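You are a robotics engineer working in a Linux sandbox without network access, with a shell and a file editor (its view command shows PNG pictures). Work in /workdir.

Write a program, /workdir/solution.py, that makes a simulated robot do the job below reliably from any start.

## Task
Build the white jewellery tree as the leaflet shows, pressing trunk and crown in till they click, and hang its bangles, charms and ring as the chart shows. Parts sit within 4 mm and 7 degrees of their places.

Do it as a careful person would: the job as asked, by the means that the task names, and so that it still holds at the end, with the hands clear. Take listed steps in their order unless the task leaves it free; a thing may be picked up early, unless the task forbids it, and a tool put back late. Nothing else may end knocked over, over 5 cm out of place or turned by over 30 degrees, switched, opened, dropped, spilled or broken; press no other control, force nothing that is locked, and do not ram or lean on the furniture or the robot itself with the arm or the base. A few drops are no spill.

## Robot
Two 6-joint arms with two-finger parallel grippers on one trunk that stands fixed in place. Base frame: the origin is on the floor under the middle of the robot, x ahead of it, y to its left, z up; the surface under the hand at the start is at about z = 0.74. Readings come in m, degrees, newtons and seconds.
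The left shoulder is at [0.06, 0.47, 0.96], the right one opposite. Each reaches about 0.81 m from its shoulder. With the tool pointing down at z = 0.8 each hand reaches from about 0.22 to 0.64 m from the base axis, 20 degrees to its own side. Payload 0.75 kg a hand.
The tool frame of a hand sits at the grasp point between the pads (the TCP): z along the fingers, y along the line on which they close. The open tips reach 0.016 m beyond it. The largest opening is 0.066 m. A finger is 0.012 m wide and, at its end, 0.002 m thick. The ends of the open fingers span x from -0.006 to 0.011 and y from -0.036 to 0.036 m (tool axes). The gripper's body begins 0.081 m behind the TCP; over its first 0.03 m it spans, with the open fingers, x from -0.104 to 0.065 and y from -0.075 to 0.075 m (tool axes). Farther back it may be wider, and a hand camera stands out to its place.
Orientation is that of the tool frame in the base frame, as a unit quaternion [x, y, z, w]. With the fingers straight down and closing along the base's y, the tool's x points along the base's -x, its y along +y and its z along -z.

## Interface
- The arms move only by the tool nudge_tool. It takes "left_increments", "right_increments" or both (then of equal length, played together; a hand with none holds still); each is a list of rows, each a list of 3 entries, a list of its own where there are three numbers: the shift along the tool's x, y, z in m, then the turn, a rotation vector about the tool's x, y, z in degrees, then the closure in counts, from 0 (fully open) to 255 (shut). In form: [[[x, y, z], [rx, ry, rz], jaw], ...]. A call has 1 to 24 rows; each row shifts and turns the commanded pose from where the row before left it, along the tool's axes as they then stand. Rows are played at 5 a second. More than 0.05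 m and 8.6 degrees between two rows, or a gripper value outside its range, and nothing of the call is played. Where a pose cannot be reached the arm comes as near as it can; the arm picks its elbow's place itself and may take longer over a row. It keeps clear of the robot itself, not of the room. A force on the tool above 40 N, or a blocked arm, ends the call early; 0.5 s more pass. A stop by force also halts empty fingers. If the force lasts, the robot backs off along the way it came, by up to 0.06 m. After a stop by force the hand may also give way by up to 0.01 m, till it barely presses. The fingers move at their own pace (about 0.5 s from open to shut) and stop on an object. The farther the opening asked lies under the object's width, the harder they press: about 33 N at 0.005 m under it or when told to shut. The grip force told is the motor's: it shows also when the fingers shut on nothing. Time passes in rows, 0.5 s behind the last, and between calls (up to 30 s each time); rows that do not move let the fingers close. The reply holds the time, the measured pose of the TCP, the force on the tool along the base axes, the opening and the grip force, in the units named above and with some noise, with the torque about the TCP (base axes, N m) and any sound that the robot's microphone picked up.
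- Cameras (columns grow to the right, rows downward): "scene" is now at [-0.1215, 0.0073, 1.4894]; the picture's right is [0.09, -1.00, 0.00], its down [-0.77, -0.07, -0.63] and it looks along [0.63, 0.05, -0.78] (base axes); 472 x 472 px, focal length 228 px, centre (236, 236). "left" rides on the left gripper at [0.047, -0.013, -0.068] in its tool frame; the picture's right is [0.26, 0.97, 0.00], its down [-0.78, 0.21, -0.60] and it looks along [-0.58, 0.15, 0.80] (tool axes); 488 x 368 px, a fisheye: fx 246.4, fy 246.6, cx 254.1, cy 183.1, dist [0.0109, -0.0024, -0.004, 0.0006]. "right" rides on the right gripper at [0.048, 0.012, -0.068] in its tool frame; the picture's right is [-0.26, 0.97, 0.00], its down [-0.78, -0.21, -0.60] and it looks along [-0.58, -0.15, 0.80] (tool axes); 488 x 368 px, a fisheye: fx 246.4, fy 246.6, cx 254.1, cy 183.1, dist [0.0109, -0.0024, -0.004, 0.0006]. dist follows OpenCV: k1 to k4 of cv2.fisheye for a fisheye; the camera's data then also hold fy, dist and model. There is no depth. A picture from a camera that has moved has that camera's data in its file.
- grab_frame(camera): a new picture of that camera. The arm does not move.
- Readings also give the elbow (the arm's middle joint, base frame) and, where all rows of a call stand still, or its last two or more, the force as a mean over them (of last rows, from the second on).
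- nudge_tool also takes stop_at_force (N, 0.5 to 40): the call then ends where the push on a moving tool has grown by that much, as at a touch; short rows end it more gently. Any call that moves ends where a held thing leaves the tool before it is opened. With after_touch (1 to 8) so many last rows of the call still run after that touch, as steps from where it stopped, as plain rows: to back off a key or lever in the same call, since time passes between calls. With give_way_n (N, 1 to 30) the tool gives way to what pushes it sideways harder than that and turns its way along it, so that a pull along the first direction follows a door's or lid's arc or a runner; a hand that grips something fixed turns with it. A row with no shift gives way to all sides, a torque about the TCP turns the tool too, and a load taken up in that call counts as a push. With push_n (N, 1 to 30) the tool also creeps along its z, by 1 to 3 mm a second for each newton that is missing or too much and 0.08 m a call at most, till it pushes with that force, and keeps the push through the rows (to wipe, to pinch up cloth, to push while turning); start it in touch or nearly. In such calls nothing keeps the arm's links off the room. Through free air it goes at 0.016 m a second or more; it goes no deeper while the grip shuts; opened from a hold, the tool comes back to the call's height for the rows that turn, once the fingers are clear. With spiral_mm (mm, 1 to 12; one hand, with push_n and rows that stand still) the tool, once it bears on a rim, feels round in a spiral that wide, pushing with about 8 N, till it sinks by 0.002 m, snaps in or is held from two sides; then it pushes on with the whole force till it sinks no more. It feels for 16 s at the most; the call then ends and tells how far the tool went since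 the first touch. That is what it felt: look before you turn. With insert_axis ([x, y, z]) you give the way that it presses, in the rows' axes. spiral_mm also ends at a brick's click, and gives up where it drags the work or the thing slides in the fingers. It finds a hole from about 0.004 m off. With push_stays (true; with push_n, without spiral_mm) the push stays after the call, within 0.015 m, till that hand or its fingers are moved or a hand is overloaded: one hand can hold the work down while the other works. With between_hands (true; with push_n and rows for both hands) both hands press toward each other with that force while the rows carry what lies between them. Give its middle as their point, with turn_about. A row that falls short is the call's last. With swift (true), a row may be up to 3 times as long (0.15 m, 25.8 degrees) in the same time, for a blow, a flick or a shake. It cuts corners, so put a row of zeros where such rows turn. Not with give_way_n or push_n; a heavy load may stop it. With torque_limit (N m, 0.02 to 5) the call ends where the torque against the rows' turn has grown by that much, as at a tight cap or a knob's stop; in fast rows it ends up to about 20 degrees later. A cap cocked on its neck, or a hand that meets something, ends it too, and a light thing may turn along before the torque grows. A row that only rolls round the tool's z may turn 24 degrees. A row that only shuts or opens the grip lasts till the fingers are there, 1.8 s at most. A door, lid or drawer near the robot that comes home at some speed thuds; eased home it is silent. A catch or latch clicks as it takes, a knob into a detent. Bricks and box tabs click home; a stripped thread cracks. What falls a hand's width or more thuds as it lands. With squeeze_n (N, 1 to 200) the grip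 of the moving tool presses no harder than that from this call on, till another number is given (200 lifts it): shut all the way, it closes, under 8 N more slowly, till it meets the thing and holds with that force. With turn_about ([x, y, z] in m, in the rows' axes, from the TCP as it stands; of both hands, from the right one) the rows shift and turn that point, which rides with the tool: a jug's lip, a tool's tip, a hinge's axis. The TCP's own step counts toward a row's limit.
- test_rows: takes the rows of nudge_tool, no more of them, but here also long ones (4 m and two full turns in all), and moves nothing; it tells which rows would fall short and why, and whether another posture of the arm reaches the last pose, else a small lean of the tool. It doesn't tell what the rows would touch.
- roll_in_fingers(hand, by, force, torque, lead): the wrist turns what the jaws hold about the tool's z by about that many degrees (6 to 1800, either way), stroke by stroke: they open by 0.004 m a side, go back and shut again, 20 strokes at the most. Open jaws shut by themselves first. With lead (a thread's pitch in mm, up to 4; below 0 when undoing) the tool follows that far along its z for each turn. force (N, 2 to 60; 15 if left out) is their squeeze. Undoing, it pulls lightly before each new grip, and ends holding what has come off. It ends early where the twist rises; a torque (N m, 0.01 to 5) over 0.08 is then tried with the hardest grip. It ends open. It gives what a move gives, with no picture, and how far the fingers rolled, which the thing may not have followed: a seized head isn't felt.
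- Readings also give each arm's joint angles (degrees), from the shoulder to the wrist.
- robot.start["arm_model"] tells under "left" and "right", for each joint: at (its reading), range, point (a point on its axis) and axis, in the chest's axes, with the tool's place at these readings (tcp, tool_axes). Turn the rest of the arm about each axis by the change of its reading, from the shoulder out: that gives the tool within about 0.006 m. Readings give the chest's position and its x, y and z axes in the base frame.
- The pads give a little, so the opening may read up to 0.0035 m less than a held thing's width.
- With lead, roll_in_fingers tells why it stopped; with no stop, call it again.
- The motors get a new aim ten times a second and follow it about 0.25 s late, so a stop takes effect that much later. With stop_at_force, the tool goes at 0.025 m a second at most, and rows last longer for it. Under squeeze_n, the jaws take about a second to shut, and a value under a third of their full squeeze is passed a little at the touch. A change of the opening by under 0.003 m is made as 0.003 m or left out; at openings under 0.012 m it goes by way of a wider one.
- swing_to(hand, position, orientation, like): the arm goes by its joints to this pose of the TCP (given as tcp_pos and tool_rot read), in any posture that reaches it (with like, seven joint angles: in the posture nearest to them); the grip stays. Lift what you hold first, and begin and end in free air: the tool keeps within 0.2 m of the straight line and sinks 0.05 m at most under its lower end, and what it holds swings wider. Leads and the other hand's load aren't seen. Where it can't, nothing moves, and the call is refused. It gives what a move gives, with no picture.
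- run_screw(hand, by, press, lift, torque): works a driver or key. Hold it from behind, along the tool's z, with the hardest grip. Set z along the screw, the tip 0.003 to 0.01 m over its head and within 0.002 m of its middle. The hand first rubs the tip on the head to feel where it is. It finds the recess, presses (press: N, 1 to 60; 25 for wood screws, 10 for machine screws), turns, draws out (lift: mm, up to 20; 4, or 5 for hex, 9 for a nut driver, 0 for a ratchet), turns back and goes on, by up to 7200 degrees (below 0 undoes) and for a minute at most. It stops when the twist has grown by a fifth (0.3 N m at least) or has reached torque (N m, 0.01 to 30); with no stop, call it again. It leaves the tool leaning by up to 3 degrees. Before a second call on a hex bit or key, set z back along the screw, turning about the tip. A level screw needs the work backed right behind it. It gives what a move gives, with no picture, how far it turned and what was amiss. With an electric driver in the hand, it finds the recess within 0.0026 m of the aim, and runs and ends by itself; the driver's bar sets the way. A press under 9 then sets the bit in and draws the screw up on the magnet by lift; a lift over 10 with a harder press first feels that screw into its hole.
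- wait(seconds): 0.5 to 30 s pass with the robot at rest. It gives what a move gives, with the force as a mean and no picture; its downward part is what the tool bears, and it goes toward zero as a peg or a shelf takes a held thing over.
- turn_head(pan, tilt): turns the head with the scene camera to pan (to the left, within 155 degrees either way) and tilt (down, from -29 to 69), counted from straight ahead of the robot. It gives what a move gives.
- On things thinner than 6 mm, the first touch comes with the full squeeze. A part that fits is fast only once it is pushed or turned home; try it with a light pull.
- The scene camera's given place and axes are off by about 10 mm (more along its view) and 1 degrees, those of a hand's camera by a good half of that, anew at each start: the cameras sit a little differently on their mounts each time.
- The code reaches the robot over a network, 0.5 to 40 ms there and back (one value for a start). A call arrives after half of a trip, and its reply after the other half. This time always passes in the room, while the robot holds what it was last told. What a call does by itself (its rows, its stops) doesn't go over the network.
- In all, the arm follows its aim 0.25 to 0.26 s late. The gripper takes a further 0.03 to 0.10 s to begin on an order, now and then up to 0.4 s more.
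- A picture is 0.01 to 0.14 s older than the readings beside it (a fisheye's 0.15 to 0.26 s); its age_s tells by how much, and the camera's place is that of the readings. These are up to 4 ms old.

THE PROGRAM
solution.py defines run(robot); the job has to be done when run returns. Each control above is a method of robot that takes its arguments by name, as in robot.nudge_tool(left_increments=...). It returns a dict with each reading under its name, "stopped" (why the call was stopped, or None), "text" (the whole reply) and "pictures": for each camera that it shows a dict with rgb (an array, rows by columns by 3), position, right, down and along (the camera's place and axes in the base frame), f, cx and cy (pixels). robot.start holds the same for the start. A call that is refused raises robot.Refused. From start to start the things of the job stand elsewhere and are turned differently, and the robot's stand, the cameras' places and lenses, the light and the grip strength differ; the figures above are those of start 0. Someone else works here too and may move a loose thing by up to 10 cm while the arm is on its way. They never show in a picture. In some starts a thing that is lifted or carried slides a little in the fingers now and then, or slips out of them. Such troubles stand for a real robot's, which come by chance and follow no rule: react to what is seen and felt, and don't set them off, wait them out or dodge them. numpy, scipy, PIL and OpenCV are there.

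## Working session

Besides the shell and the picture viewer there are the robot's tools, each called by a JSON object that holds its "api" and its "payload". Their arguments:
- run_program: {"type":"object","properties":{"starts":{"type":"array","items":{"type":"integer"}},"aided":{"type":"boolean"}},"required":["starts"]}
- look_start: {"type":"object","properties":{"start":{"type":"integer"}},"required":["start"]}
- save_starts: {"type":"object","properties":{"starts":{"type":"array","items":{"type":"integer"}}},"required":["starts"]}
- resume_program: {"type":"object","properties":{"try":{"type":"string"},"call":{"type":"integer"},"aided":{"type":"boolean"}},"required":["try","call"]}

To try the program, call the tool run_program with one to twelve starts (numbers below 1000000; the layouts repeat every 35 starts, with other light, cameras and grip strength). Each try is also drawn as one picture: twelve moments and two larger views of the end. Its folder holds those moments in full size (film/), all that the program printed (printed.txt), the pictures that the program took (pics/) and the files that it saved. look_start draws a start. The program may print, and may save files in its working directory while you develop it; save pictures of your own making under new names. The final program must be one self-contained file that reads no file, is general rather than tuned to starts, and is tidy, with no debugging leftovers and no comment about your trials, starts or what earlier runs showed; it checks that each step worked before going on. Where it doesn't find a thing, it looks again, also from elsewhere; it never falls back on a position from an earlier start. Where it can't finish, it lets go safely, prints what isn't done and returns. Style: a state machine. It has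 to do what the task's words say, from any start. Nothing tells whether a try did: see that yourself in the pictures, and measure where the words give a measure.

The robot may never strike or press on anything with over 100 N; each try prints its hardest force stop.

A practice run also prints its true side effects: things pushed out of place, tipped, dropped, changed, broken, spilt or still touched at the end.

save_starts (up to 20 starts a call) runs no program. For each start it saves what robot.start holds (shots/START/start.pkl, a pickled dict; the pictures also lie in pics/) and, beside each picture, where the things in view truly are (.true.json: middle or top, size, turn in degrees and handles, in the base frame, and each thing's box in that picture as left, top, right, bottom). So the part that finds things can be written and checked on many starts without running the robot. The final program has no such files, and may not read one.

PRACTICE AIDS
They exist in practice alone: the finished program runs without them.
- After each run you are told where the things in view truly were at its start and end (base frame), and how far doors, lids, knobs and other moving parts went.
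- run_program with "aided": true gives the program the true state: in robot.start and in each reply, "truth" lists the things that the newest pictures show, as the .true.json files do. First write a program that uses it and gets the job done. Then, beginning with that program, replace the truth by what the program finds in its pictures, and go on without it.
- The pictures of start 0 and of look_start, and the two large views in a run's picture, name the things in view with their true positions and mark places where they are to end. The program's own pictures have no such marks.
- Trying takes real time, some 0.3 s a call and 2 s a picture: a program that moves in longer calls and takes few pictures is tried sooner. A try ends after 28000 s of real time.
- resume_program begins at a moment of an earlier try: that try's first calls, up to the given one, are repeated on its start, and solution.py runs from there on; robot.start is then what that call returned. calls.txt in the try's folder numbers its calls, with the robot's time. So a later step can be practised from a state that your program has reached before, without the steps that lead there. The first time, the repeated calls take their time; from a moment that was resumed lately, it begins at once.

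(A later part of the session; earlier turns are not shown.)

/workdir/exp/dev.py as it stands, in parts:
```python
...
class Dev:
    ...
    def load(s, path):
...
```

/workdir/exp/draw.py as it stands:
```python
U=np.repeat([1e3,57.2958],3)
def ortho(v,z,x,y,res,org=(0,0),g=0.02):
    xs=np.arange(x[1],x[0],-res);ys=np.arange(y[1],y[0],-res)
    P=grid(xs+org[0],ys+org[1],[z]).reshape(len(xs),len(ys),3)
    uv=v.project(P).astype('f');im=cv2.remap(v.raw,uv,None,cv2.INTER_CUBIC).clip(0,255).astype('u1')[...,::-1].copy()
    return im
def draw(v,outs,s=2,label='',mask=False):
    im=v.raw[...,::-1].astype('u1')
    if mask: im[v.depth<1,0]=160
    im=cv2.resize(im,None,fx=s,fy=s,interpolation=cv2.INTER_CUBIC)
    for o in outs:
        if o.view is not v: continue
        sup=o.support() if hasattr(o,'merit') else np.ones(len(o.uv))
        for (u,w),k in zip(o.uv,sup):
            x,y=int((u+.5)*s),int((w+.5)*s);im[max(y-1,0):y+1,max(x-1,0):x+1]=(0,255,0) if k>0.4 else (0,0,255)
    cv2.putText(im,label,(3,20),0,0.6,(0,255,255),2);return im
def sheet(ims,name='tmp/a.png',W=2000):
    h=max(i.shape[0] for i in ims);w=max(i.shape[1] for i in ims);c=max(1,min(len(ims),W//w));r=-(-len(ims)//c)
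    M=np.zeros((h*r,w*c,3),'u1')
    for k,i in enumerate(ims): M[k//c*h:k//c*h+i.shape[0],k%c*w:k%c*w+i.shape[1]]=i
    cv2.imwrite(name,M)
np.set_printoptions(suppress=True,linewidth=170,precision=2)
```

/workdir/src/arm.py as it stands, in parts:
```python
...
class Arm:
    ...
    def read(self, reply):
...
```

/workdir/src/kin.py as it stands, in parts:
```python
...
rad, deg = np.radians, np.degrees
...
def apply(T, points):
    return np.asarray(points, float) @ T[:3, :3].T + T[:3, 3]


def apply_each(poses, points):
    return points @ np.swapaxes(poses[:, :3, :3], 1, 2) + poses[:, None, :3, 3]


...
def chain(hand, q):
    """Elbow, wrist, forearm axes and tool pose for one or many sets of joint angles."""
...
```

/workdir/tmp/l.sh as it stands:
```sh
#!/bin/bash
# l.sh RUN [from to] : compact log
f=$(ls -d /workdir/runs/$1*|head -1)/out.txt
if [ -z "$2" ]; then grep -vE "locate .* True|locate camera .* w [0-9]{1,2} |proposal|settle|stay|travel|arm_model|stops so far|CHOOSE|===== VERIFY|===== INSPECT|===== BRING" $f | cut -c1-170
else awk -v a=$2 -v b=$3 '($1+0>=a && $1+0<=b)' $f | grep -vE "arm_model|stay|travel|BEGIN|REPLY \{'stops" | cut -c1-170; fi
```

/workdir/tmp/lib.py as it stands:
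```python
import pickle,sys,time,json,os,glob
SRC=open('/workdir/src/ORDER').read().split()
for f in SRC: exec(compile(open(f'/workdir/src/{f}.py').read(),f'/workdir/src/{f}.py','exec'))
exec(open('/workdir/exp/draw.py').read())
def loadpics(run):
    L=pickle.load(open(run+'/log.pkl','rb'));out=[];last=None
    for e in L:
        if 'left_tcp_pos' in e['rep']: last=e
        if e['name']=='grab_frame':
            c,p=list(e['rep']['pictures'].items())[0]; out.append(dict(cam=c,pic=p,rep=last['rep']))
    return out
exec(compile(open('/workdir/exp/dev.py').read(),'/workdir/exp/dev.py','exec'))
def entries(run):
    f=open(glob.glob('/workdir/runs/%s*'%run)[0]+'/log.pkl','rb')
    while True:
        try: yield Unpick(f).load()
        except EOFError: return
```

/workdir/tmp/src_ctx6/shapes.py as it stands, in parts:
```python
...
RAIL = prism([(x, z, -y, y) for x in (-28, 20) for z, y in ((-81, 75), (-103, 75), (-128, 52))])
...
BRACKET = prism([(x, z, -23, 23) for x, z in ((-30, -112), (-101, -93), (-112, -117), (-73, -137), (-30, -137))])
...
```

View /workdir/tmp/a.png

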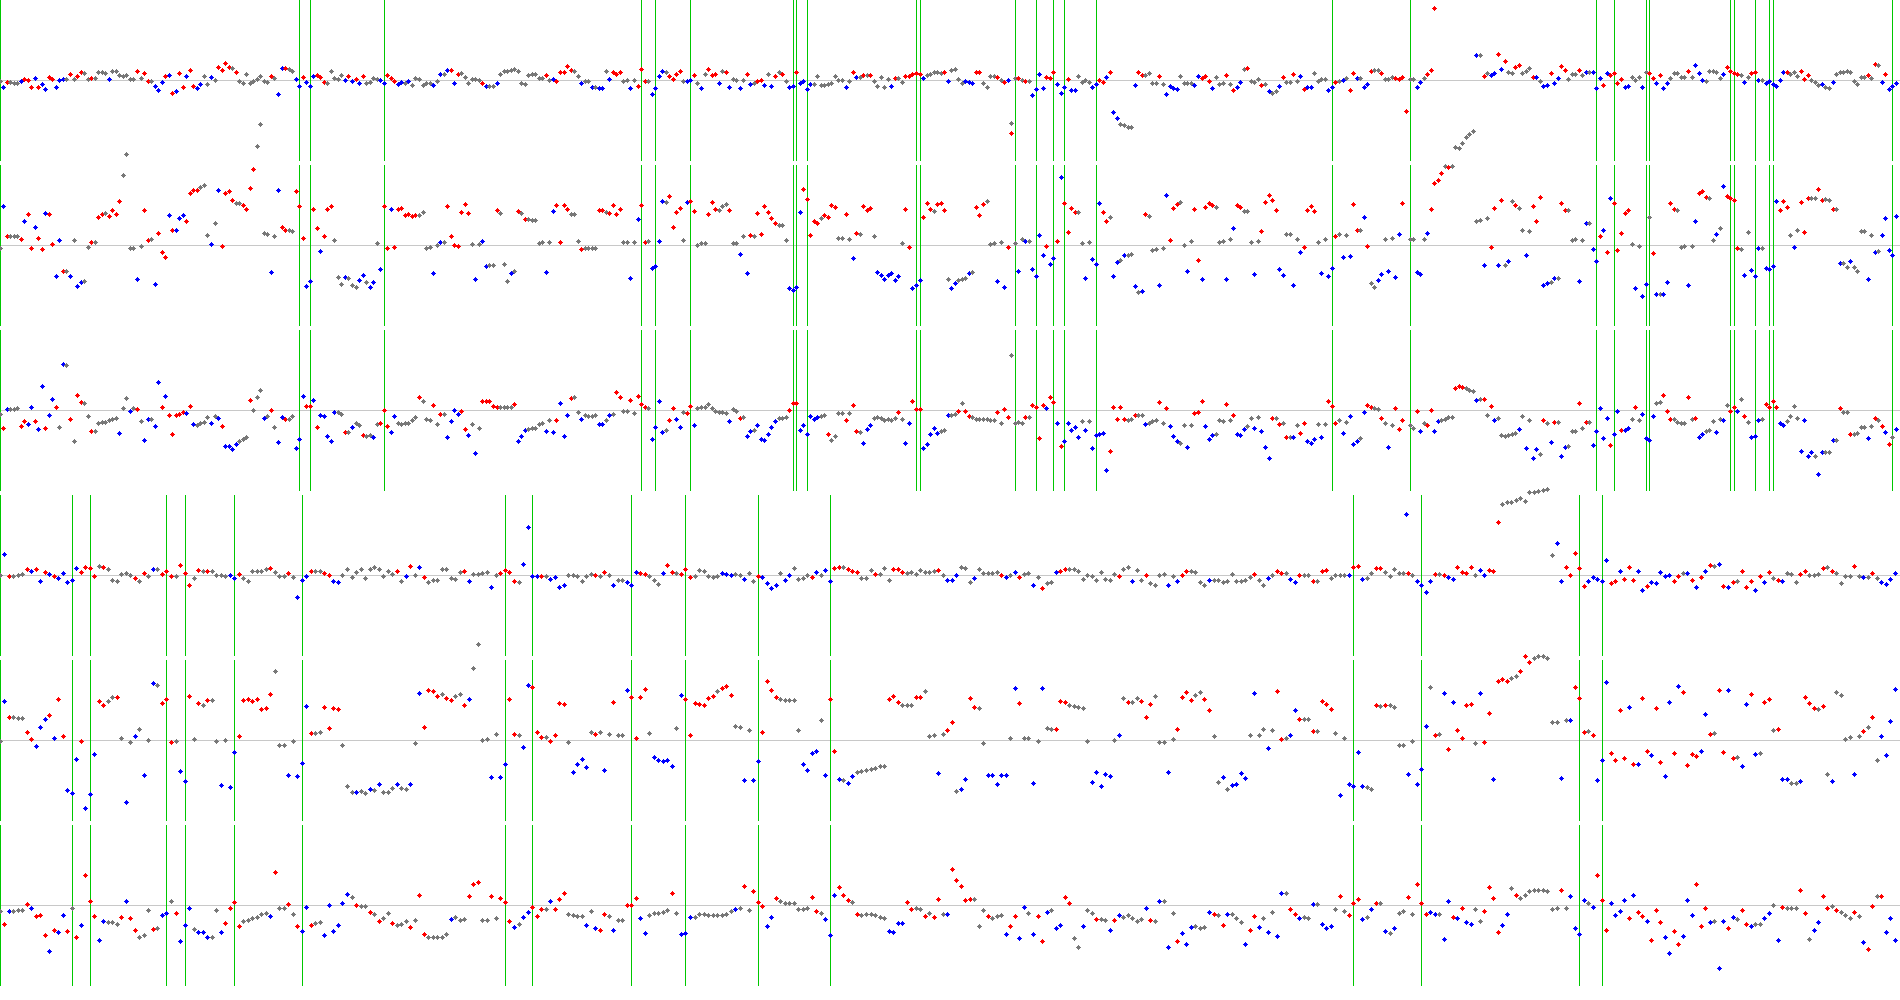

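```bash
cd /workdir; export OMP_NUM_THREADS=1 OPENBLAS_NUM_THREADS=1; python3 tmp/j1.py 022_start45 022_start38 020_start28 020_start24 018_start13 014_start6 014_start16
cat > tmp/j3.py <<'E'
import pickle,numpy as np
from scipy.optimize import least_squares
np.set_printoptions(precision=2,suppress=True,linewidth=150)
D=pickle.load(open('tmp/j1.pkl','rb'));rad=np.radians
def feats(q):
    q=rad(q);a=q[:,1]+q[:,2]
    return np.c_[np.sin(q[:,1]+.196),np.sin(a),np.sin(a)*np.cos(q[:,4])+np.cos(a)*np.sin(q[:,4])*np.cos(q[:,3])]
for key,d in D.items():
    stay=set(int(l.split()[0]) for l in open('runs/%s/out.txt'%key[0]) if ' travel '+key[1] in l or ' settle '+key[1] in l)
    d=d[[int(n) in stay for n in d[:,0]]]
    if len(d)<20: continue
    q=d[:,3:9];e=d[:,9:15]-q;m=q-d[:,15:21];F=feats(q)
    tau=[0*F[:,0],F@[.55,.35,.1],F@[0,.75,.25]]
    s=''
    for j in range(3):
      for sg in(-1,1):
        k=(m[:,j]*sg>.25)&(m[:,j]*sg<25)
        A=np.c_[np.ones(k.sum()),tau[j][k]-.65][:,:1+(j>0)]
        r=least_squares(lambda p:A@p-e[k,j],np.zeros(A.shape[1]),loss='soft_l1',f_scale=.15)
        s+=' | %s n%d sd%.2f/%.2f'%(r.x,k.sum(),1.48*np.median(abs(r.fun)),1.48*np.median(abs(e[k,j]-np.median(e[k,j]))))
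    print(key[0][-2:],key[1][0],s)
E
python3 tmp/j3.py
python3 - <<'E'
import pickle,numpy as np
np.set_printoptions(precision=1,suppress=True,linewidth=150)
D=pickle.load(open('/workdir/tmp/j1.pkl','rb'))
for key,d in D.items():
    if key[0][:3] in('022','020'):
        e=d[:,9:15]-d[:,3:9];k=(abs(e[:,0])>.9)|(e[:,1]<-3.8)|(abs(e[:,2]+.3)>1.6)
        print(key,d[k,0].astype(int))
E
```

```text
45 l  | [-0.22] n20 sd0.16/0.16 | [0.11] n34 sd0.10/0.10 | [-2.52 -2.48] n57 sd0.19/0.29 | [-0.08 -0.95] n62 sd0.19/0.19 | [-0.73  0.06] n49 sd0.27/0.29 | [ 0.18 -0.74] n41 sd0.31/0.42
45 r  | [-0.18] n48 sd0.14/0.11 | [0.21] n47 sd0.11/0.13 | [-2.35 -2.51] n58 sd0.19/0.22 | [-0.2  -0.98] n90 sd0.22/0.22 | [-0.83 -0.92] n74 sd0.34/0.37 | [ 0.05 -0.65] n53 sd0.31/0.41
38 l  | [-0.14] n38 sd0.10/0.10 | [0.17] n58 sd0.09/0.09 | [-2.34 -2.06] n90 sd0.21/0.42 | [-0.26 -0.74] n92 sd0.13/0.18 | [-0.65 -0.27] n66 sd0.28/0.26 | [ 0.05 -0.49] n75 sd0.24/0.22
38 r  | [-0.13] n31 sd0.15/0.14 | [0.15] n34 sd0.12/0.11 | [-2.49 -3.02] n33 sd0.14/0.49 | [-0.17 -0.72] n58 sd0.16/0.21 | [-0.8  -0.44] n56 sd0.21/0.22 | [ 0.1  -0.13] n30 sd0.34/0.33
28 l  | [-0.17] n30 sd0.08/0.07 | [0.15] n38 sd0.08/0.10 | [-2.34 -2.32] n27 sd0.18/0.32 | [-0.25 -0.65] n54 sd0.21/0.21 | [-0.73 -0.9 ] n56 sd0.37/0.42 | [ 0.08 -1.12] n41 sd0.28/0.41
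28 r  | [-0.11] n33 sd0.10/0.09 | [0.1] n40 sd0.12/0.13 | [-2.57 -1.37] n32 sd0.44/0.56 | [-0.28 -0.24] n102 sd0.25/0.27 | [-0.54  0.04] n80 sd0.43/0.39 | [0.08 0.45] n39 sd0.27/0.31
24 r  | [-0.11] n6 sd0.05/0.05 | [0.17] n11 sd0.07/0.09 | [-2.28 -3.93] n11 sd0.26/0.21 | [-0.05 -0.91] n16 sd0.22/0.24 | [-0.73 -0.9 ] n11 sd0.11/0.22 | [-0.2  0.3] n19 sd0.29/0.34
13 l  | [-0.15] n21 sd0.09/0.08 | [0.15] n23 sd0.09/0.09 | [-2.45 -1.86] n31 sd0.24/0.54 | [-0.15 -0.92] n40 sd0.13/0.23 | [-0.81 -0.35] n42 sd0.21/0.23 | [ 0.17 -0.19] n55 sd0.27/0.31
13 r  | [-0.17] n18 sd0.14/0.12 | [0.15] n16 sd0.14/0.11 | [-2.41 -2.44] n16 sd0.14/0.43 | [-0.22 -0.3 ] n40 sd0.12/0.11 | [-0.74 -0.55] n34 sd0.22/0.25 | [ 0.1  -0.95] n15 sd0.14/0.17
t6 l  | [-0.07] n13 sd0.13/0.11 | [0.17] n13 sd0.15/0.14 | [-2.4  -3.61] n12 sd0.16/0.43 | [-0.14 -0.81] n13 sd0.19/0.24 | [-0.7   0.01] n13 sd0.09/0.09 | [0.17 0.39] n15 sd0.32/0.25
t6 r  | [-0.27] n4 sd0.06/0.06 | [0.17] n6 sd0.20/0.20 | [-2.4  -2.83] n4 sd0.13/0.21 | [-0.23  0.13] n8 sd0.24/0.22 | [-0.84 -1.41] n9 sd0.30/0.38 | [0.45 0.75] n8 sd0.28/0.45
16 l  | [-0.09] n7 sd0.06/0.07 | [0.11] n13 sd0.09/0.08 | [-2.38 -2.73] n12 sd0.06/0.39 | [-0.23 -0.5 ] n14 sd0.08/0.08 | [-0.67 -0.08] n14 sd0.10/0.11 | [ 0.13 -0.61] n14 sd0.09/0.17
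16 r  | [-0.09] n5 sd0.04/0.03 | [0.16] n8 sd0.07/0.04 | [-2.65 -3.22] n3 sd0.02/0.53 | [-0.19 -0.58] n9 sd0.13/0.18 | [-0.86 -0.87] n12 sd0.24/0.36 | [0.19 0.26] n7 sd0.18/0.18
('022_start45', 'left') [ 344 1119 1120 1121 1122 1123 1124 1127 1128 1129 1130 1131 1132 1134 1298]
('022_start45', 'right') [  55   56  912  983  991  992  993  994  995  996 1165 1181 1182 1183 1184 1185 1186 1189 1190 1191 1192 1193 1194 1430]
('022_start38', 'left') [350]
('022_start38', 'right') [1465 1466 1467 1468 1469 1470 1473 1474 1475 1480 1638 1641]
('020_start28', 'left') [ 100  101  102  103  104 1172 1417 1420 1478 1484 1487 1488]
('020_start28', 'right') []
('020_start24', 'left') [269 279 329]
('020_start24', 'right') [258]
```

```bash
cd /workdir; export OMP_NUM_THREADS=1 OPENBLAS_NUM_THREADS=1; cat > tmp/j4.py <<'E'
exec(open('tmp/j3.py').read().split('for key,d')[0])
A=[]
for key,d in D.items():
    L=list(open('runs/%s/out.txt'%key[0]))
    tr=set(int(l.split()[0]) for l in L if ' travel '+key[1] in l);se=set(int(l.split()[0]) for l in L if ' settle '+key[1] in l)
    A+=[np.r_[r,int(r[0]) in tr] for r in d if int(r[0]) in tr|se]
d=np.array(A);q=d[:,3:9];e=d[:,9:15]-q;m=q-d[:,15:21];F=feats(q)
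# remove the part explained by a pure turn of the tool about the TCP
exec(open('src/kin.py').read())
for tr in(0,1):
 for j in range(3):
  for sg in(-1,1):
    k=(m[:,j]*sg>.3)&(m[:,j]*sg<25)&(d[:,-1]==tr)
    X=np.c_[np.ones(k.sum()),F[k]][:,[[0],[0,1,2,3],[0,2,3]][j]]
    r=least_squares(lambda p:X@p-e[k,j],np.zeros(X.shape[1]),loss='soft_l1',f_scale=.15)
    print('travel' if tr else 'settle',j,sg,r.x,k.sum(),'sd %.2f'%(1.48*np.median(abs(r.fun))),np.percentile(r.fun,[2,98]))
for j in(3,4,5):
  for sg in(-1,1):
    k=(m[:,j]*sg>.8)&(d[:,-1]==1);print(j,sg,np.median(e[k,j]).round(2),(1.48*np.median(abs(e[k,j]-np.median(e[k,j])))).round(2),end=';')
E
python3 tmp/j4.py; echo; for n in 344 983 991 1119 1181 1298 1430; do awk -v n=$n '$1<=n && /=====/{s=$0} END{print n, s}' runs/022_start45/out.txt | cut -c1-70; done; cat tmp/q.py; python3 tmp/q.py 022_start45 right 910 914;  python3 tmp/q.py 022_start45 right 1163 1167; grep -E "^ ?(912|913|1165|1166) " runs/022_start45/out.txt | cut -c1-250
```

```text
settle 0 -1 [-0.13] 67 sd 0.13 [-0.21  0.23]
settle 0 1 [0.14] 86 sd 0.14 [-0.57  0.18]
settle 1 -1 [-1.37 -0.89 -0.46 -0.26] 124 sd 0.28 [-2.3   0.56]
settle 1 1 [ 0.24 -0.29 -0.37 -0.03] 266 sd 0.24 [-1.12  0.37]
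settle 2 -1 [-0.41 -0.07 -0.32] 202 sd 0.33 [-0.83  1.16]
settle 2 1 [ 0.61 -0.64 -0.01] 152 sd 0.31 [-0.78  2.5 ]
travel 0 -1 [-0.16] 184 sd 0.11 [-0.38  0.31]
travel 0 1 [0.16] 226 sd 0.12 [-0.35  0.28]
travel 1 -1 [-0.51 -1.52 -1.05 -0.36] 248 sd 0.18 [-0.68  0.53]
travel 1 1 [ 0.25 -0.37 -0.25 -0.07] 291 sd 0.16 [-0.69  0.36]
travel 2 -1 [-0.31 -0.6  -0.16] 296 sd 0.21 [-0.59  0.58]
travel 2 1 [ 0.29 -0.26  0.05] 237 sd 0.23 [-0.79  1.1 ]
3 -1 -0.07 0.5;3 1 0.1 0.42;4 -1 -0.21 0.29;4 1 0.15 0.27;5 -1 -0.12 0.35;5 1 0.22 0.38;
344  342  562.7 ===== BRING spur wall 635 cpu 80
983  974 1354.5 ===== BRING teal bangle wall 1698 cpu 198
991  985 1388.2 ===== HANG teal bangle wall 1724 cpu 199
1119 1110 1572.7 ===== HANG red bangle wall 1933 cpu 220
1181 1173 1655.8 ===== HANG orange bangle wall 2036 cpu 231
1298 1252 1758.6 ===== FIND blue bangle wall 2166 cpu 240
1430 1420 2036.5 ===== HANG heart charm wall 2435 cpu 265
exec(open('tmp/lib.py').read())
run,hand,a,b=sys.argv[1],sys.argv[2],int(sys.argv[3]),int(sys.argv[4])
for e in entries(run):
    if e['n']>b: break
    r=e['rep']
    if e['n']>=a and e['name']!='grab_frame' and not isinstance(r,str):
        print(e['n'],e['name'][:5],len(e['args'].get(hand+'_increments',[])),np.array(r[hand+'_tcp_pos'])*1e3,deg(read_joints(hand,r)),r[hand+'_contact_force'],r[hand+'_ft_torque'],r[hand+'_opening'],r.get('stopped') or '')
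910 nudge 12 [ 299.1 -118.4  819.4] [ 71.25  34.94  95.12 142.52 -68.94 130.3 ] [0.2, -1.4, -1.9] [0.21, 0.01, 0.1] 0.0505 
912 nudge 5 [ 300.9 -118.1  817.1] [ 71.1   35.19  95.2  142.14 -68.4  130.63] [0.2, 2.3, 2.5] [-0.16, 0.02, -0.11] 0.0505 
913 swing 0 [ 301.2 -118.3  817. ] [ 71.08  35.2   95.21 142.12 -68.4  130.7 ] [-0.2, -3.9, -2.1] [0.19, -0.02, 0.16] 0.0505 
914 nudge 2 [ 298.9 -116.7  821.5] [ 71.31  34.59  95.11 142.61 -68.78 130.7 ] [1.0, 0.8, -5.0] [0.21, -0.02, 0.11] 0.0505 
1165 nudge 8 [ 510.6 -107.8 1021.6] [  44.3    15.81   92.12  -39.96   25.62 -132.87] [-6.2, -7.8, -1.7] [0.24, -0.07, 0.09] 0.0111 
1166 swing 0 [ 511.7 -108.5 1022.8] [  44.3    15.81   92.    -40.7    25.81 -132.1 ] [1.8, 2.0, -0.4] [-0.13, 0.14, -0.16] 0.0111 
1167 nudge 4 [ 511.7 -108.3 1022.9] [  44.3    15.81   91.98  -40.6    25.8  -132.2 ] [-0.3, 0.1, -1.7] [-0.13, 0.02, -0.11] 0.0111 
 913 1264.6 SETBACK PICK the right arm has fallen short
 913 1264.6 ===== RECOVER green ring wall 1612 cpu 183
1166 1644.3 SETBACK HANG the right arm has fallen short
1166 1644.3 ===== RECOVER orange bangle wall 2025 cpu 230
```

```bash
cd /workdir; export OMP_NUM_THREADS=1 OPENBLAS_NUM_THREADS=1; cat > tmp/x.py <<'E'
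exec(open('tmp/lib.py').read())
for run in('022_start45','022_start38','020_start28'):
  for e in entries(run):
    r=e['rep']
    if not isinstance(r,str) and 'out of reach' in r.get('text',''):
        print(run,e['n'],[l[:400] for l in r['text'].split('\n') if 'reach' in l or 'row' in l],{k:np.round([x[0]+x[1] for x in v],3).tolist()[:2] for k,v in e['args'].items() if 'incr' in k},np.round(np.array(r['left_tcp_pos'])-r['right_tcp_pos'],3))
E
python3 tmp/x.py; tmp/l.sh 022_start45 896 913 | grep -v "locate camera"
```

```text
022_start45 912 ["right hand out of reach, approached as far as the arm can: row 1 (row 1: the arm would meet the robot's body; short by 0.005 m and 0.0 degrees)"] {'right_increments': [[-0.005, 0.005, 0.018, -1.231, 0.774, -0.833], [-0.001, 0.0, 0.007, 0.112, 0.279, 0.008]]} [0.08 0.33 0.12]
022_start45 1165 ['right hand out of reach, approached as far as the arm can: row 4 (row 4: the arm would meet the other arm; short by 0.007 m and 0.0 degrees)'] {'right_increments': [[0.004, -0.007, 0.0, 0.086, 0.687, 0.046], [-0.002, -0.006, 0.002, 0.091, -0.001, 0.011]]} [-0.12  0.01  0.04]
 896 1242.1 locate spur blur 1.4 share 0.76 w 68 fill 1.00 True  [ 0.03 -0.11 -0.05 -0.21 -0.09 -0.27] [0.08 0.31 0.08 0.51 0.19 1.42]
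 896 1242.1 at [-0.65 -0.07  4.31] tilt 0.7 3.3 0.0
 897 1243.2 settle right [ 0.65  0.07 -3.   -0.18  0.14 -0.34] step [-0.12  0.35  0.  ] got [0.01 0.35 0.01] lead [-0.13 -0.15 -0.31 -0.22  0.18  0.15] [1. 0. 0.]
 899 1243.2 locate spur blur 1.3 share 0.69 w 66 fill 1.00 True  [ 0.19 -0.31 -0.02 -0.43 -0.39 -0.75] [0.09 0.32 0.08 0.54 0.21 1.5 ]
 899 1243.2 at [-0.43  0.08  1.58] tilt 1.0 3.8 0.0
 900 1244.3 settle right [ 0.43 -0.09 -3.   -0.52  0.32  0.16] step [-0.24  0.2   0.  ] got [-0.09  0.09  0.02] lead [-0.25 -0.04 -0.33 -0.11  0.46 -0.17] [0. 0. 0.]
 902 1244.3 locate spur blur 1.3 share 0.73 w 67 fill 0.98 True  [-0.07 -0.06  0.04 -0.17  0.12  0.06] [0.09 0.31 0.08 0.53 0.2  1.5 ]
 902 1244.3 at [-0.24  0.17  0.09] tilt 0.8 6.7 0.0
 902 1244.3 ===== RELEASE spur wall 1593 cpu 178
 906 1249.8 ===== VERIFY spur wall 1598 cpu 178
 908 1249.8 locate spur blur 2.7 share 0.59 w 82 fill 1.00 True  [ 0.16  0.02 -0.26  0.66  0.27 -0.  ] [0.22 0.37 0.15 0.8  0.34 3.  ]
 908 1249.8 VERIFY spur True True [-0.19  0.1  -0.26] [ 0.16  0.02 -0.26  0.66  0.27 -0.  ]
 908 1249.8 ===== CHOOSE spur wall 1600 cpu 179
 908 1249.8 ===== PICK green ring wall 1600 cpu 179
 908 1249.8 plan right (2.7, 0) home
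 911 1263.1 locate green ring blur 1.8 share 0.73 w 43 fill 0.95 True  [0.62 0.38 0.45 1.29 0.56 0.01] [0.17 0.19 0.72 1.01 0.97 8.06]
 913 1264.6 SETBACK PICK the right arm has fallen short
 913 1264.6 ===== RECOVER green ring wall 1612 cpu 183
```

```bash
cd /workdir; export OMP_NUM_THREADS=1 OPENBLAS_NUM_THREADS=1; cat > tmp/x.py <<'E'
exec(open('tmp/lib.py').read())
q=rad([71.1,35.19,95.2,142.14,-68.4,130.63]);el,w,f,T=chain('right',q);print(el,w,T[:3,3],apply(T,BRACKET).mean(0),apply(T,RAIL).min(0))
D=pickle.load(open('tmp/j1.pkl','rb'))
P=[]
for (run,h),d in D.items():
    el,w,f,T=chain(h,rad(d[:,9:15]));b=apply_each(T,np.vstack([BRACKET,RAIL]));k=b[...,0].argmin(1)
    P.append(np.c_[w,b[np.arange(len(k)),k]])
P=np.vstack(P);c=P[abs(P[:,1])<.2];print(c[np.argsort(c[:,0])[:30:3]]);c=P[abs(P[:,4])<.25];print(c[np.argsort(c[:,3])[:40:4]])
E
python3 tmp/x.py; tmp/l.sh 022_start38 436 520 | grep -v "locate camera\|settle" | cut -c1-150
```

```text
[ 0.13 -0.26  1.17] [ 0.21 -0.04  0.98] [ 0.3  -0.12  0.82] [ 0.2  -0.04  0.87] [ 0.19 -0.16  0.86]
[[ 0.1   0.14  1.    0.13  0.07  0.96]
 [ 0.13 -0.01  1.    0.14  0.08  0.99]
 [ 0.15 -0.08  1.1   0.12 -0.12  0.99]
 [ 0.15 -0.06  0.97  0.21 -0.03  0.9 ]
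 [ 0.16 -0.11  1.23  0.21 -0.05  1.18]
 [ 0.16 -0.15  0.94  0.16 -0.01  0.92]
 [ 0.17  0.05  0.97  0.18  0.14  0.95]
 [ 0.17  0.05  0.98  0.18  0.14  0.95]
 [ 0.17  0.19  1.16  0.18  0.26  1.11]
 [ 0.17 -0.07  1.03  0.19 -0.04  0.95]]
[[ 0.12  0.13  1.11  0.1   0.15  0.99]
 [ 0.19 -0.16  1.04  0.12 -0.07  0.95]
 [ 0.14  0.03  1.06  0.13 -0.05  0.96]
 [ 0.28 -0.22  1.3   0.14 -0.2   1.35]
 [ 0.22 -0.19  1.02  0.15 -0.1   0.93]
 [ 0.16 -0.15  0.94  0.16 -0.01  0.92]
 [ 0.2  -0.04  1.    0.16 -0.03  0.87]
 [ 0.15  0.04  0.98  0.16  0.12  0.95]
 [ 0.2  -0.28  1.12  0.17 -0.21  1.  ]
 [ 0.16  0.04  0.98  0.17  0.12  0.95]]
 437  614.9 locate long left bough blur 2.7 share 0.84 w 94 fill 1.00 True  [ 0.1  -1.04  0.36 -1.22 -0.29  0.2 ] [0.33 0.54 0.44 0.3  0.37 0.16]
 439  616.6 locate long left bough blur 2.9 share 0.66 w 106 fill 0.98 True  [-0.64 -0.21  0.03 -0.13  0.82  0.17] [0.33 0.4  0.41 0.22 0.28 0.12]
 442  620.5 grip left 0.005 0.0062 32.4 [-0.03 87.56 25.14]
 445  624.9 ===== INSPECT long left bough wall 784 cpu 88
 446  624.9 locate long left bough blur 9.0 share 0.55 w 61 fill 0.94 True  [  2.55   7.76 -14.79   7.53  -2.64   0.44] [0.6  0.61 1.67 0.8  0.44 0.32
 446  624.9 place cost inf
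 446  624.9 ===== HAND_OVER long left bough wall 785 cpu 88
 446  624.9 pass 13.4 [53. 16. 98. 46. 55. 65.] [  47.   31.   97. -105.  -60.   25.]
 448  629.9 locate long left bough blur 5.3 share 0.75 w 62 fill 1.00 True  [-0.2  -0.06  1.1  -0.53  0.09 -0.1 ] [0.53 0.51 1.36 0.65 0.38 0.29]
 450  633.4 locate long left bough blur 2.4 share 0.67 w 126 fill 0.93 True STRAY from 0.29 [ 0.04 -4.65 13.55 -6.63 -1.51 -0.42] [0.94 0.46 0.47 0.15
 450  633.4 SETBACK HAND_OVER the long left bough is not where it was
 450  633.4 ===== RECOVER long left bough wall 794 cpu 89
 453  636.9 ===== INSPECT long left bough wall 797 cpu 89
 454  636.9 locate long left bough blur 9.2 share 0.75 w 62 fill 1.00 True  [ -1.33   4.99 -10.7    5.88   1.4   -0.02] [0.58 0.63 1.67 0.79 0.45 0.32
 454  636.9 place cost inf
 454  636.9 ===== HAND_OVER long left bough wall 798 cpu 89
 454  636.9 pass 16.6 [ 48.  51.  77. 111.  71.  10.] [  35.   23.   96. -148.  -74.   75.]
 459  649.8 locate long left bough blur 5.2 share 0.69 w 61 fill 0.93 True  [ 2.14 -0.89  1.76 -1.56  2.21  1.75] [0.55 0.48 1.28 0.6  0.35 0.27]
 464  661.5 locate long left bough blur 2.4 share 0.59 w 124 fill 0.92 True STRAY from 0.24 [-2.32 -2.86 10.68 -4.3  -1.4  -1.88] [0.84 0.25 0.4  0.22
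 464  661.5 SETBACK HAND_OVER the long left bough is not where it was
 464  661.5 ===== RECOVER long left bough wall 821 cpu 91
 467  665.1 ===== INSPECT long left bough wall 824 cpu 91
 468  665.1 locate long left bough blur 9.1 share 0.64 w 60 fill 0.83 True  [ 0.82 -0.16 -2.45  0.06  2.38  1.59] [0.66 0.59 1.43 0.63 0.4  0.32]
 468  665.1 place cost inf
 468  665.1 ===== HAND_OVER long left bough wall 824 cpu 91
 468  665.1 pass 17.7 [39. 32. 78. 42. 88.  0.] [ 62.  27.  92.   6.  26. -49.]
 470  669.1 locate long left bough blur 5.3 share 0.72 w 61 fill 0.98 True  [-0.73  4.46 -8.97  5.24 -2.43 -1.29] [0.56 0.54 1.76 0.92 0.48 0.3 ]
 474  677.5 locate long left bough blur 2.7 share 0.65 w 132 fill 0.96 True STRAY from 0.36 [ 1.21 -2.87 10.94 -5.58 -1.57  0.96] [0.85 0.25 0.23 0.09
 474  677.5 SETBACK HAND_OVER the long left bough is not where it was
 474  677.5 ===== RECOVER long left bough wall 837 cpu 92
 491  714.0 REBASE [503.73  43.32 740.     0.    -0.    -0.  ]
 491  714.0 REBASE [55.16  0.24 32.67  0.02 -0.02  0.05]
 491  714.0 ===== INSPECT long left bough wall 872 cpu 95
 492  714.0 locate long left bough blur 9.3 share 0.71 w 61 fill 0.98 True  [ -1.35   5.41 -13.28   6.83   1.15  -1.13] [0.59 0.63 2.01 1.02 0.52 0.31
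 492  714.0 place cost inf
 492  714.0 ===== HAND_OVER long left bough wall 874 cpu 95
 492  714.0 pass 20.6 [43. 29. 85. 39. 66. -8.] [ 70.  31.  98. 106. -39.  19.]
 494  718.0 locate long left bough blur 5.3 share 0.69 w 62 fill 0.99 True  [-0.13  0.01 -0.76  0.24 -0.22 -0.15] [0.53 0.55 1.61 0.81 0.39 0.28]
 498  723.6 locate long left bough blur 2.9 share 0.66 w 102 fill 1.00 True STRAY from 0.43 [ 0.14 -5.71 14.02 -6.48 -0.   -1.3 ] [0.59 0.83 0.27 0.19
 498  723.6 SETBACK HAND_OVER the long left bough is not where it was
 498  723.6 ===== RECOVER long left bough wall 884 cpu 96
 501  727.2 ===== HAND_OVER long left bough wall 887 cpu 96
 501  727.2 ===== INSPECT long left bough wall 888 cpu 97
 502  727.2 locate long left bough blur 8.9 share 0.77 w 62 fill 1.00 True  [ -0.45   7.8  -15.4    8.    -0.89   0.94] [0.52 0.61 1.91 0.97 0.48 0.29
 502  727.2 place cost inf
 502  727.2 ===== HAND_OVER long left bough wall 889 cpu 97
 502  727.2 pass 20.8 [ 37.   2. 135.  44.  31. -86.] [ 63.  39.  80.  48.  25. -74.]
 504  732.2 locate long left bough blur 5.1 share 0.50 w 64 fill 0.79 True  [ 1.26  0.07  0.74 -0.3   0.89  0.96] [0.54 0.49 1.36 0.66 0.41 0.31]
 508  738.9 locate long left bough blur 3.2 share 0.59 w 65 fill 0.86 True STRAY from 0.26 [-1.33 -5.18 15.6  -8.41  0.82  0.1 ] [0.29 1.12 1.13 1.05 
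 508  738.9 SETBACK HAND_OVER the long left bough is not where it was
 508  738.9 ===== RECOVER long left bough wall 901 cpu 99
 511  742.4 ===== INSPECT long left bough wall 904 cpu 99
 512  742.4 locate long left bough blur 9.1 share 0.49 w 64 fill 0.78 True  [-0.03 -3.04  4.8  -1.41  2.19  0.44] [0.64 0.65 1.44 0.6  0.35 0.32]
 512  742.4 place cost inf
 512  742.4 ===== HAND_OVER long left bough wall 905 cpu 99
 512  742.4 pass 22.0 [ 41.  18. 142. 148.  81.  -5.] [  42.   56.   79.  109.   88. -157.]
 517  759.8 locate long left bough blur 4.9 share 0.48 w 62 fill 0.89 True  [-1.13  3.99 -7.35  4.71 -1.62 -1.15] [0.6  0.52 1.68 0.87 0.48 0.3 ]
 520  768.9 locate long left bough blur 2.6 share 0.56 w 67 fill 0.75 True  [ 1.32 -1.97  3.53 -2.87  0.92  1.39] [0.51 0.83 0.52 0.39 0.36 0.33]
```

```bash
cd /workdir; python3 - <<'E'
import cv2,glob,numpy as np
ims=[cv2.imread(glob.glob('runs/022_start38/v%04d_long*'%n)[0]) for n in (448,450)]
cv2.imwrite('tmp/a.png',np.hstack(ims))
E
```

```text
(no output)
```

View /workdir/tmp/a.png

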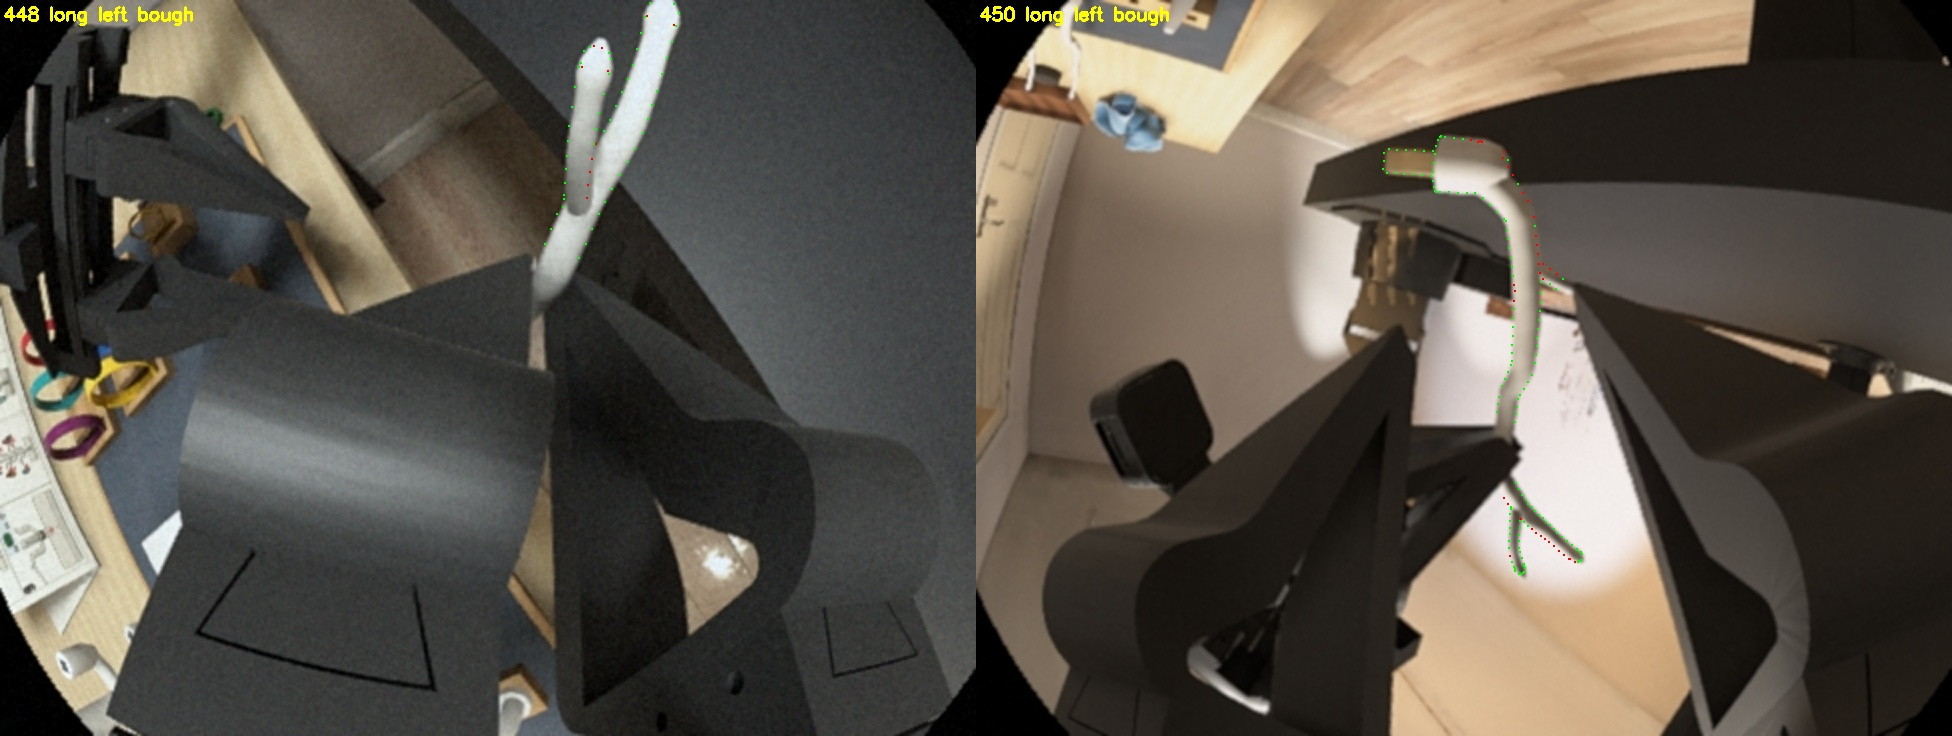

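```bash
cd /workdir; tmp/l.sh 022_start38 770 1130 | grep -E "SETBACK|plan |pass |place cost|grip |VERIFY short"; tmp/l.sh 022_start38 790 880 | grep -E " at |=====|locate short" | cut -c1-150 | sed -n '1,44p'
```

```text
 793 1132.3 ===== VERIFY short right bough wall 1494 cpu 150
 795 1132.3 VERIFY short right bough True True [-0.23  0.81  0.01] [-0.33 -0.46  0.   -1.47 -0.95 -0.85]
 795 1132.3 plan left (5.2, 0) home
 806 1158.5 grip left 0.0084 0.008 32.0 [-1.34 10.93 22.21]
 823 1187.1 place cost 1.5
 898 1243.6 SETBACK INSERT the short left bough does not go in
 903 1248.5 place cost 1.3
 989 1292.4 SETBACK INSERT the short left bough does not go in
 994 1296.7 place cost 1.2
1059 1342.8 ===== VERIFY short left bough wall 2069 cpu 176
1061 1342.8 VERIFY short left bough True True [0.52 0.08 0.11] [ 0.28  0.28  0.1  -1.58 -0.91  0.87]
1061 1342.8 plan left (1.4, 0) home
1073 1365.9 grip left 0.0115 0.0125 32.4 [ 0.   -1.3  28.25]
1085 1384.7 place cost 0.6
 793 1132.3 ===== VERIFY short right bough wall 1494 cpu 150
 795 1132.3 locate short right bough blur 6.8 share 0.61 w 157 fill 0.95 True  [-0.33 -0.46  0.   -1.47 -0.95 -0.85] [0.25 0.22 0.18 0.17 0.44 0.23]
 795 1132.3 ===== CHOOSE short right bough wall 1496 cpu 150
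 795 1132.3 ===== PICK short left bough wall 1496 cpu 150
 801 1152.8 locate short left bough blur 1.9 share 0.54 w 83 fill 0.98 True  [-0.18 -0.18  0.18 -0.54  0.13  0.42] [0.82 0.3  0.4  0.37 0.89 0.65]
 803 1154.5 locate short left bough blur 2.3 share 0.45 w 86 fill 0.94 True  [-0.97 -0.28  0.7  -0.36  0.05 -0.49] [0.7  0.28 0.36 0.33 0.84 0.59]
 806 1158.5 ===== DRAW short left bough wall 1520 cpu 155
 822 1187.1 ===== INSPECT short left bough wall 1608 cpu 155
 823 1187.1 locate short left bough blur 5.8 share 0.59 w 53 fill 0.92 True  [-0.35 -1.94  1.91 -3.25  0.04 -1.02] [0.58 0.28 0.4  0.5  0.81 1.14]
 823 1187.1 ===== BRING short left bough wall 1608 cpu 155
 827 1200.3 ===== INSERT short left bough wall 1620 cpu 156
 829 1200.3 locate short left bough blur 1.7 share 0.61 w 53 fill 0.95 True  [ 0.31  0.01 -0.11 -0.27 -0.26  0.58] [0.45 0.22 0.3  0.51 0.81 1.03]
 829 1200.3 at [ 1.54  1.1  21.64] tilt 0.9 0.0 0.0
 832 1201.5 locate short left bough blur 1.7 share 0.67 w 54 fill 0.99 True  [-0.09 -0.01 -0.04 -0.63  0.9  -0.69] [0.42 0.2  0.27 0.46 0.74 1.01]
 832 1201.5 at [-0.16  0.65 18.12] tilt 1.9 0.3 0.0
 835 1202.7 locate short left bough blur 1.7 share 0.64 w 52 fill 0.94 True  [ 0.34  0.19 -0.3   0.08 -0.52  0.73] [0.43 0.21 0.28 0.47 0.75 1.12]
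 835 1202.7 at [ 1.25  1.46 15.85] tilt 0.6 3.7 0.0
 838 1203.8 locate short left bough blur 1.7 share 0.64 w 52 fill 0.92 True  [ 0.23  0.11 -0.12 -0.63  0.3   1.01] [0.43 0.2  0.28 0.47 0.76 1.17]
 838 1203.8 at [ 1.41  1.48 15.65] tilt 1.8 7.2 0.0
 844 1208.0 locate short left bough blur 1.7 share 0.62 w 53 fill 0.93 True  [-0.3  -0.21  0.2   0.03 -0.06  1.2 ] [0.41 0.18 0.27 0.48 0.77 1.16]
 844 1208.0 at [-0.74 -0.78 17.83] tilt 1.3 -1.6 0.0
 847 1209.2 locate short left bough blur 1.7 share 0.62 w 53 fill 0.92 True  [ 0.15  0.15 -0.08 -0.01 -0.31 -0.08] [0.39 0.17 0.25 0.46 0.76 1.17]
 847 1209.2 at [-1.04 -0.4  16.96] tilt 0.3 1.6 0.0
 850 1210.4 locate short left bough blur 1.7 share 0.58 w 52 fill 0.90 True  [ 0.22  0.1  -0.15 -0.2  -0.13  0.51] [0.45 0.19 0.29 0.47 0.78 1.2 ]
 850 1210.4 at [ 0.36  0.46 15.98] tilt 0.9 -0.7 0.0
 853 1211.8 locate short left bough blur 1.7 share 0.56 w 52 fill 0.90 True  [ 0.09  0.03  0.03  0.55 -0.53 -0.19] [0.44 0.2  0.29 0.49 0.77 1.21]
 853 1211.8 at [ 0.8  -0.01 15.07] tilt 0.7 1.3 1.0
 856 1213.2 locate short left bough blur 1.6 share 0.58 w 45 fill 0.91 True  [ 0.49  0.23  0.    1.25 -1.79 -0.78] [0.63 0.27 0.38 0.78 1.56 1.23]
 856 1213.2 at [ 0.36  0.88 13.86] tilt 2.5 1.7 0.0
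 859 1215.9 locate short left bough blur 1.5 share 0.58 w 50 fill 0.94 True  [ 0.05 -0.1   0.13  0.23 -0.67  0.68] [0.46 0.2  0.32 0.53 0.87 1.18]
 859 1215.9 at [ 0.36  0.89 14.17] tilt 1.1 -0.7 0.0
 862 1218.5 locate short left bough blur 1.5 share 0.62 w 41 fill 0.92 True  [-0.31 -0.2   0.27 -0.44 -0.43  0.59] [0.62 0.27 0.39 0.84 1.53 1.32]
 862 1218.5 at [ 0.07  0.19 12.63] tilt 1.2 -0.4 0.0
 865 1220.9 locate short left bough blur 1.5 share 0.65 w 40 fill 0.93 True  [-0.11  0.01  0.13  0.62 -0.18 -0.53] [0.61 0.26 0.37 0.81 1.53 1.33]
 865 1220.9 at [-0.07  0.22 11.66] tilt 0.7 -0.5 0.0
 868 1223.3 locate short left bough blur 1.5 share 0.62 w 41 fill 0.92 True  [ 0.21  0.12 -0.17 -0.31 -0.29  0.65] [0.61 0.27 0.38 0.82 1.54 1.31]
 868 1223.3 at [ 0.29  0.39 10.75] tilt 0.9 1.5 0.0
 871 1224.5 locate short left bough blur 1.4 share 0.61 w 36 fill 0.93 True  [-0.3  -0.03  0.1   0.73  0.91 -2.58] [0.58 0.29 0.33 0.95 1.55 1.44]
 871 1224.5 at [-0.28  0.3   9.73] tilt 2.3 1.9 0.0
 874 1225.7 locate short left bough blur 1.4 share 0.55 w 37 fill 0.90 True  [-0.47 -0.26  0.29  0.35  0.8   0.91] [0.65 0.32 0.37 1.04 1.52 1.44]
 874 1225.7 at [-0.8  -0.23  8.78] tilt 1.3 2.2 0.0
 877 1227.1 locate short left bough blur 1.4 share 0.62 w 34 fill 0.91 True STRAY from 0.48 [ 0.63 -0.   -0.21 -3.71 -2.71  0.75] [0.76 0.38 0.49 1.6 
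 877 1227.1 at [ 0.81 -0.65  8.54] tilt 4.9 3.7 0.0
 880 1229.8 locate short left bough blur 1.4 share 0.59 w 37 fill 0.95 True  [ 0.87  0.63 -0.53  3.47  0.74  1.32] [0.59 0.27 0.32 0.97 1.61 1.53]
```

```bash
cd /workdir; tmp/l.sh 022_start38 806 822 | grep drawn | cut -c12-90; tmp/l.sh 022_start38 880 1059 | grep -E " at " | awk '{printf "%s:", $1; $1="";$2="";$3=""; printf "%s;", $0} NR%3==0{print ""}' | sed 's/tilt//g;s/  */ /g' | cut -c1-150; python3 - <<'E'
import cv2,glob,numpy as np
ims=[cv2.imread(glob.glob('runs/022_start38/v%04d_short*'%n)[0]) for n in (874,)]
cv2.imwrite('tmp/a.png',np.vstack(ims))
E
```

```text
 drawn [-1.54  0.69 -0.1 ] 1.2 [6.0, -2.3, -7.3]
 drawn [-1.55  0.18  0.08] 0.9 [3.8, -3.8, -8.2]
 drawn [-1.58  0.24  0.43] 0.8 [4.6, -2.4, -11.3]
 drawn [-1.2   0.69  1.09] 0.8 [1.9, -0.9, -7.8]
 drawn [-1.33  0.48  1.58] 0.6 [4.3, -1.5, -10.7]
 drawn [-0.61  0.57  2.76] 0.3 [1.8, 0.6, -9.2]
 drawn [-0.76  0.99  2.98] 0.4 [2.3, -0.1, -10.2]
 drawn [-0.53  1.2   3.63] 0.3 [-0.5, 1.5, -9.3]
 drawn [-0.33  1.7   5.3 ] 0.2 [-1.2, 2.3, -8.3]
 drawn [-0.22  1.82  6.08] 0.3 [-1.2, 1.9, -8.1]
 drawn [-0.2   2.11  8.04] 0.5 [0.1, 2.2, -7.4]
 drawn [-0.19  2.05  8.21] 0.5 [-0.1, 3.5, -8.9]
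 drawn [-0.3   2.05  9.51] 0.7 [0.0, 4.2, -9.2]
 drawn [ 0.2  -8.31 19.3 ] 1.0 [2.8, -0.6, -5.9]
880: [0.36 0.88 7.67] 1.9 -0.4 0.0;883: [0.54 0.88 7.61] 1.9 -0.6 0.0;886: [ 0.34 -0. 7.68] 2.2 0.1 0.0;
889: [0.16 0.2 7.61] 1.3 -0.7 0.0;892: [0.88 0.57 7.05] 2.9 2.3 0.0;895: [-0.61 0.98 7.27] 4.4 2.4 0.0;
898: [-1.75 -1.39 11.27] 5.2 -0.1 0.0;906: [-0.9 0.51 19.67] 1.6 3.1 0.0;909: [-0.05 1.1 18.72] 1.4 3.9 0.0;
912: [-2.05 -1.18 15.16] 2.4 2.3 0.0;916: [-0.65 -1.36 18.23] 1.1 1.3 0.0;919: [ 0.19 0.14 15.79] 1.3 1.4 0.0;
922: [-0.54 0.07 14.68] 0.2 3.5 0.0;925: [-0.45 0.13 14.49] 0.2 4.8 0.0;928: [-1.07 -0.01 14.99] 1.6 0.5 0.0;
931: [-1.74 -1.04 14.9 ] 1.4 4.0 0.0;936: [-0.69 0.41 17.53] 1.3 -1.0 0.0;939: [ 1.14 1.35 16.9 ] 1.7 3.2 0.0;
942: [ 1.24 1.38 16.61] 1.3 6.5 0.0;945: [ 1.42 1.38 16.56] 1.0 2.7 0.0;948: [ 1.58 1.25 16.55] 0.7 5.9 0.0;
955: [-1.23 -0.17 15.33] 1.1 -2.4 0.0;958: [-0.39 -0.4 16.07] 0.4 -3.1 0.0;961: [-0.29 -0.83 16.05] 0.8 -1.7 0.0;
964: [-0.37 -1.09 16.26] 1.0 2.3 0.0;967: [-0.22 -0.91 16.09] 0.7 -0.5 0.0;970: [-0.16 -0.89 16.08] 2.4 8.3 0.0;
973: [ 0.15 -0.62 15.58] 1.4 1.6 0.0;976: [-0.36 -1.38 16.04] 0.5 3.7 0.0;979: [-0.19 -1.25 15.85] 0.7 3.4 0.0;
982: [-0.24 -1.38 15.68] 2.2 4.8 0.0;985: [ 0.26 0.45 13.29] 1.2 5.9 0.0;988: [ 0.33 0.57 10.75] 1.3 3.6 0.0;
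997: [-0.25 -0.08 15.7 ] 1.7 -0.8 0.0;1000: [ 1.28 1.38 14.47] 3.5 2.8 0.0;1005: [-1.75 -1.18 18.76] 4.1 -3.9 0.0;
1010: [ 0.88 -0.72 17.35] 0.3 2.2 0.0;1013: [ 0.55 0.89 14.9 ] 1.0 -0.9 0.0;1016: [ 0.64 1.17 14.38] 1.9 1.2 0.0;
1019: [-0.15 -0.01 14.31] 1.6 4.7 0.0;1022: [1.08 0.78 6.38] 2.8 1.1 0.0;1025: [0.13 1.33 3.58] 2.6 -2.1 0.0;
1028: [0.07 0.92 3.4 ] 1.1 1.8 0.0;1031: [-0.17 0.65 3.35] 1.1 -1.5 0.0;1034: [-0.32 0.31 3.35] 0.5 4.0 0.0;
1037: [-1.68 -0.89 3.83] 1.1 4.9 0.0;1040: [-0.79 -0.23 3.22] 1.5 0.3 0.0;1043: [-0.81 -0.51 3.04] 4.1 1.8 0.0;
1046: [-1.25 -0.81 2.88] 2.5 5.3 0.0;1049: [-0.9 -0.39 2.13] 4.7 -0.6 0.0;1052: [-1.05 -0.71 1.24] 1.3 3.3 0.0;
1055: [-1.58 -1.3 1.69] 1.5 1.3 0.0;
```

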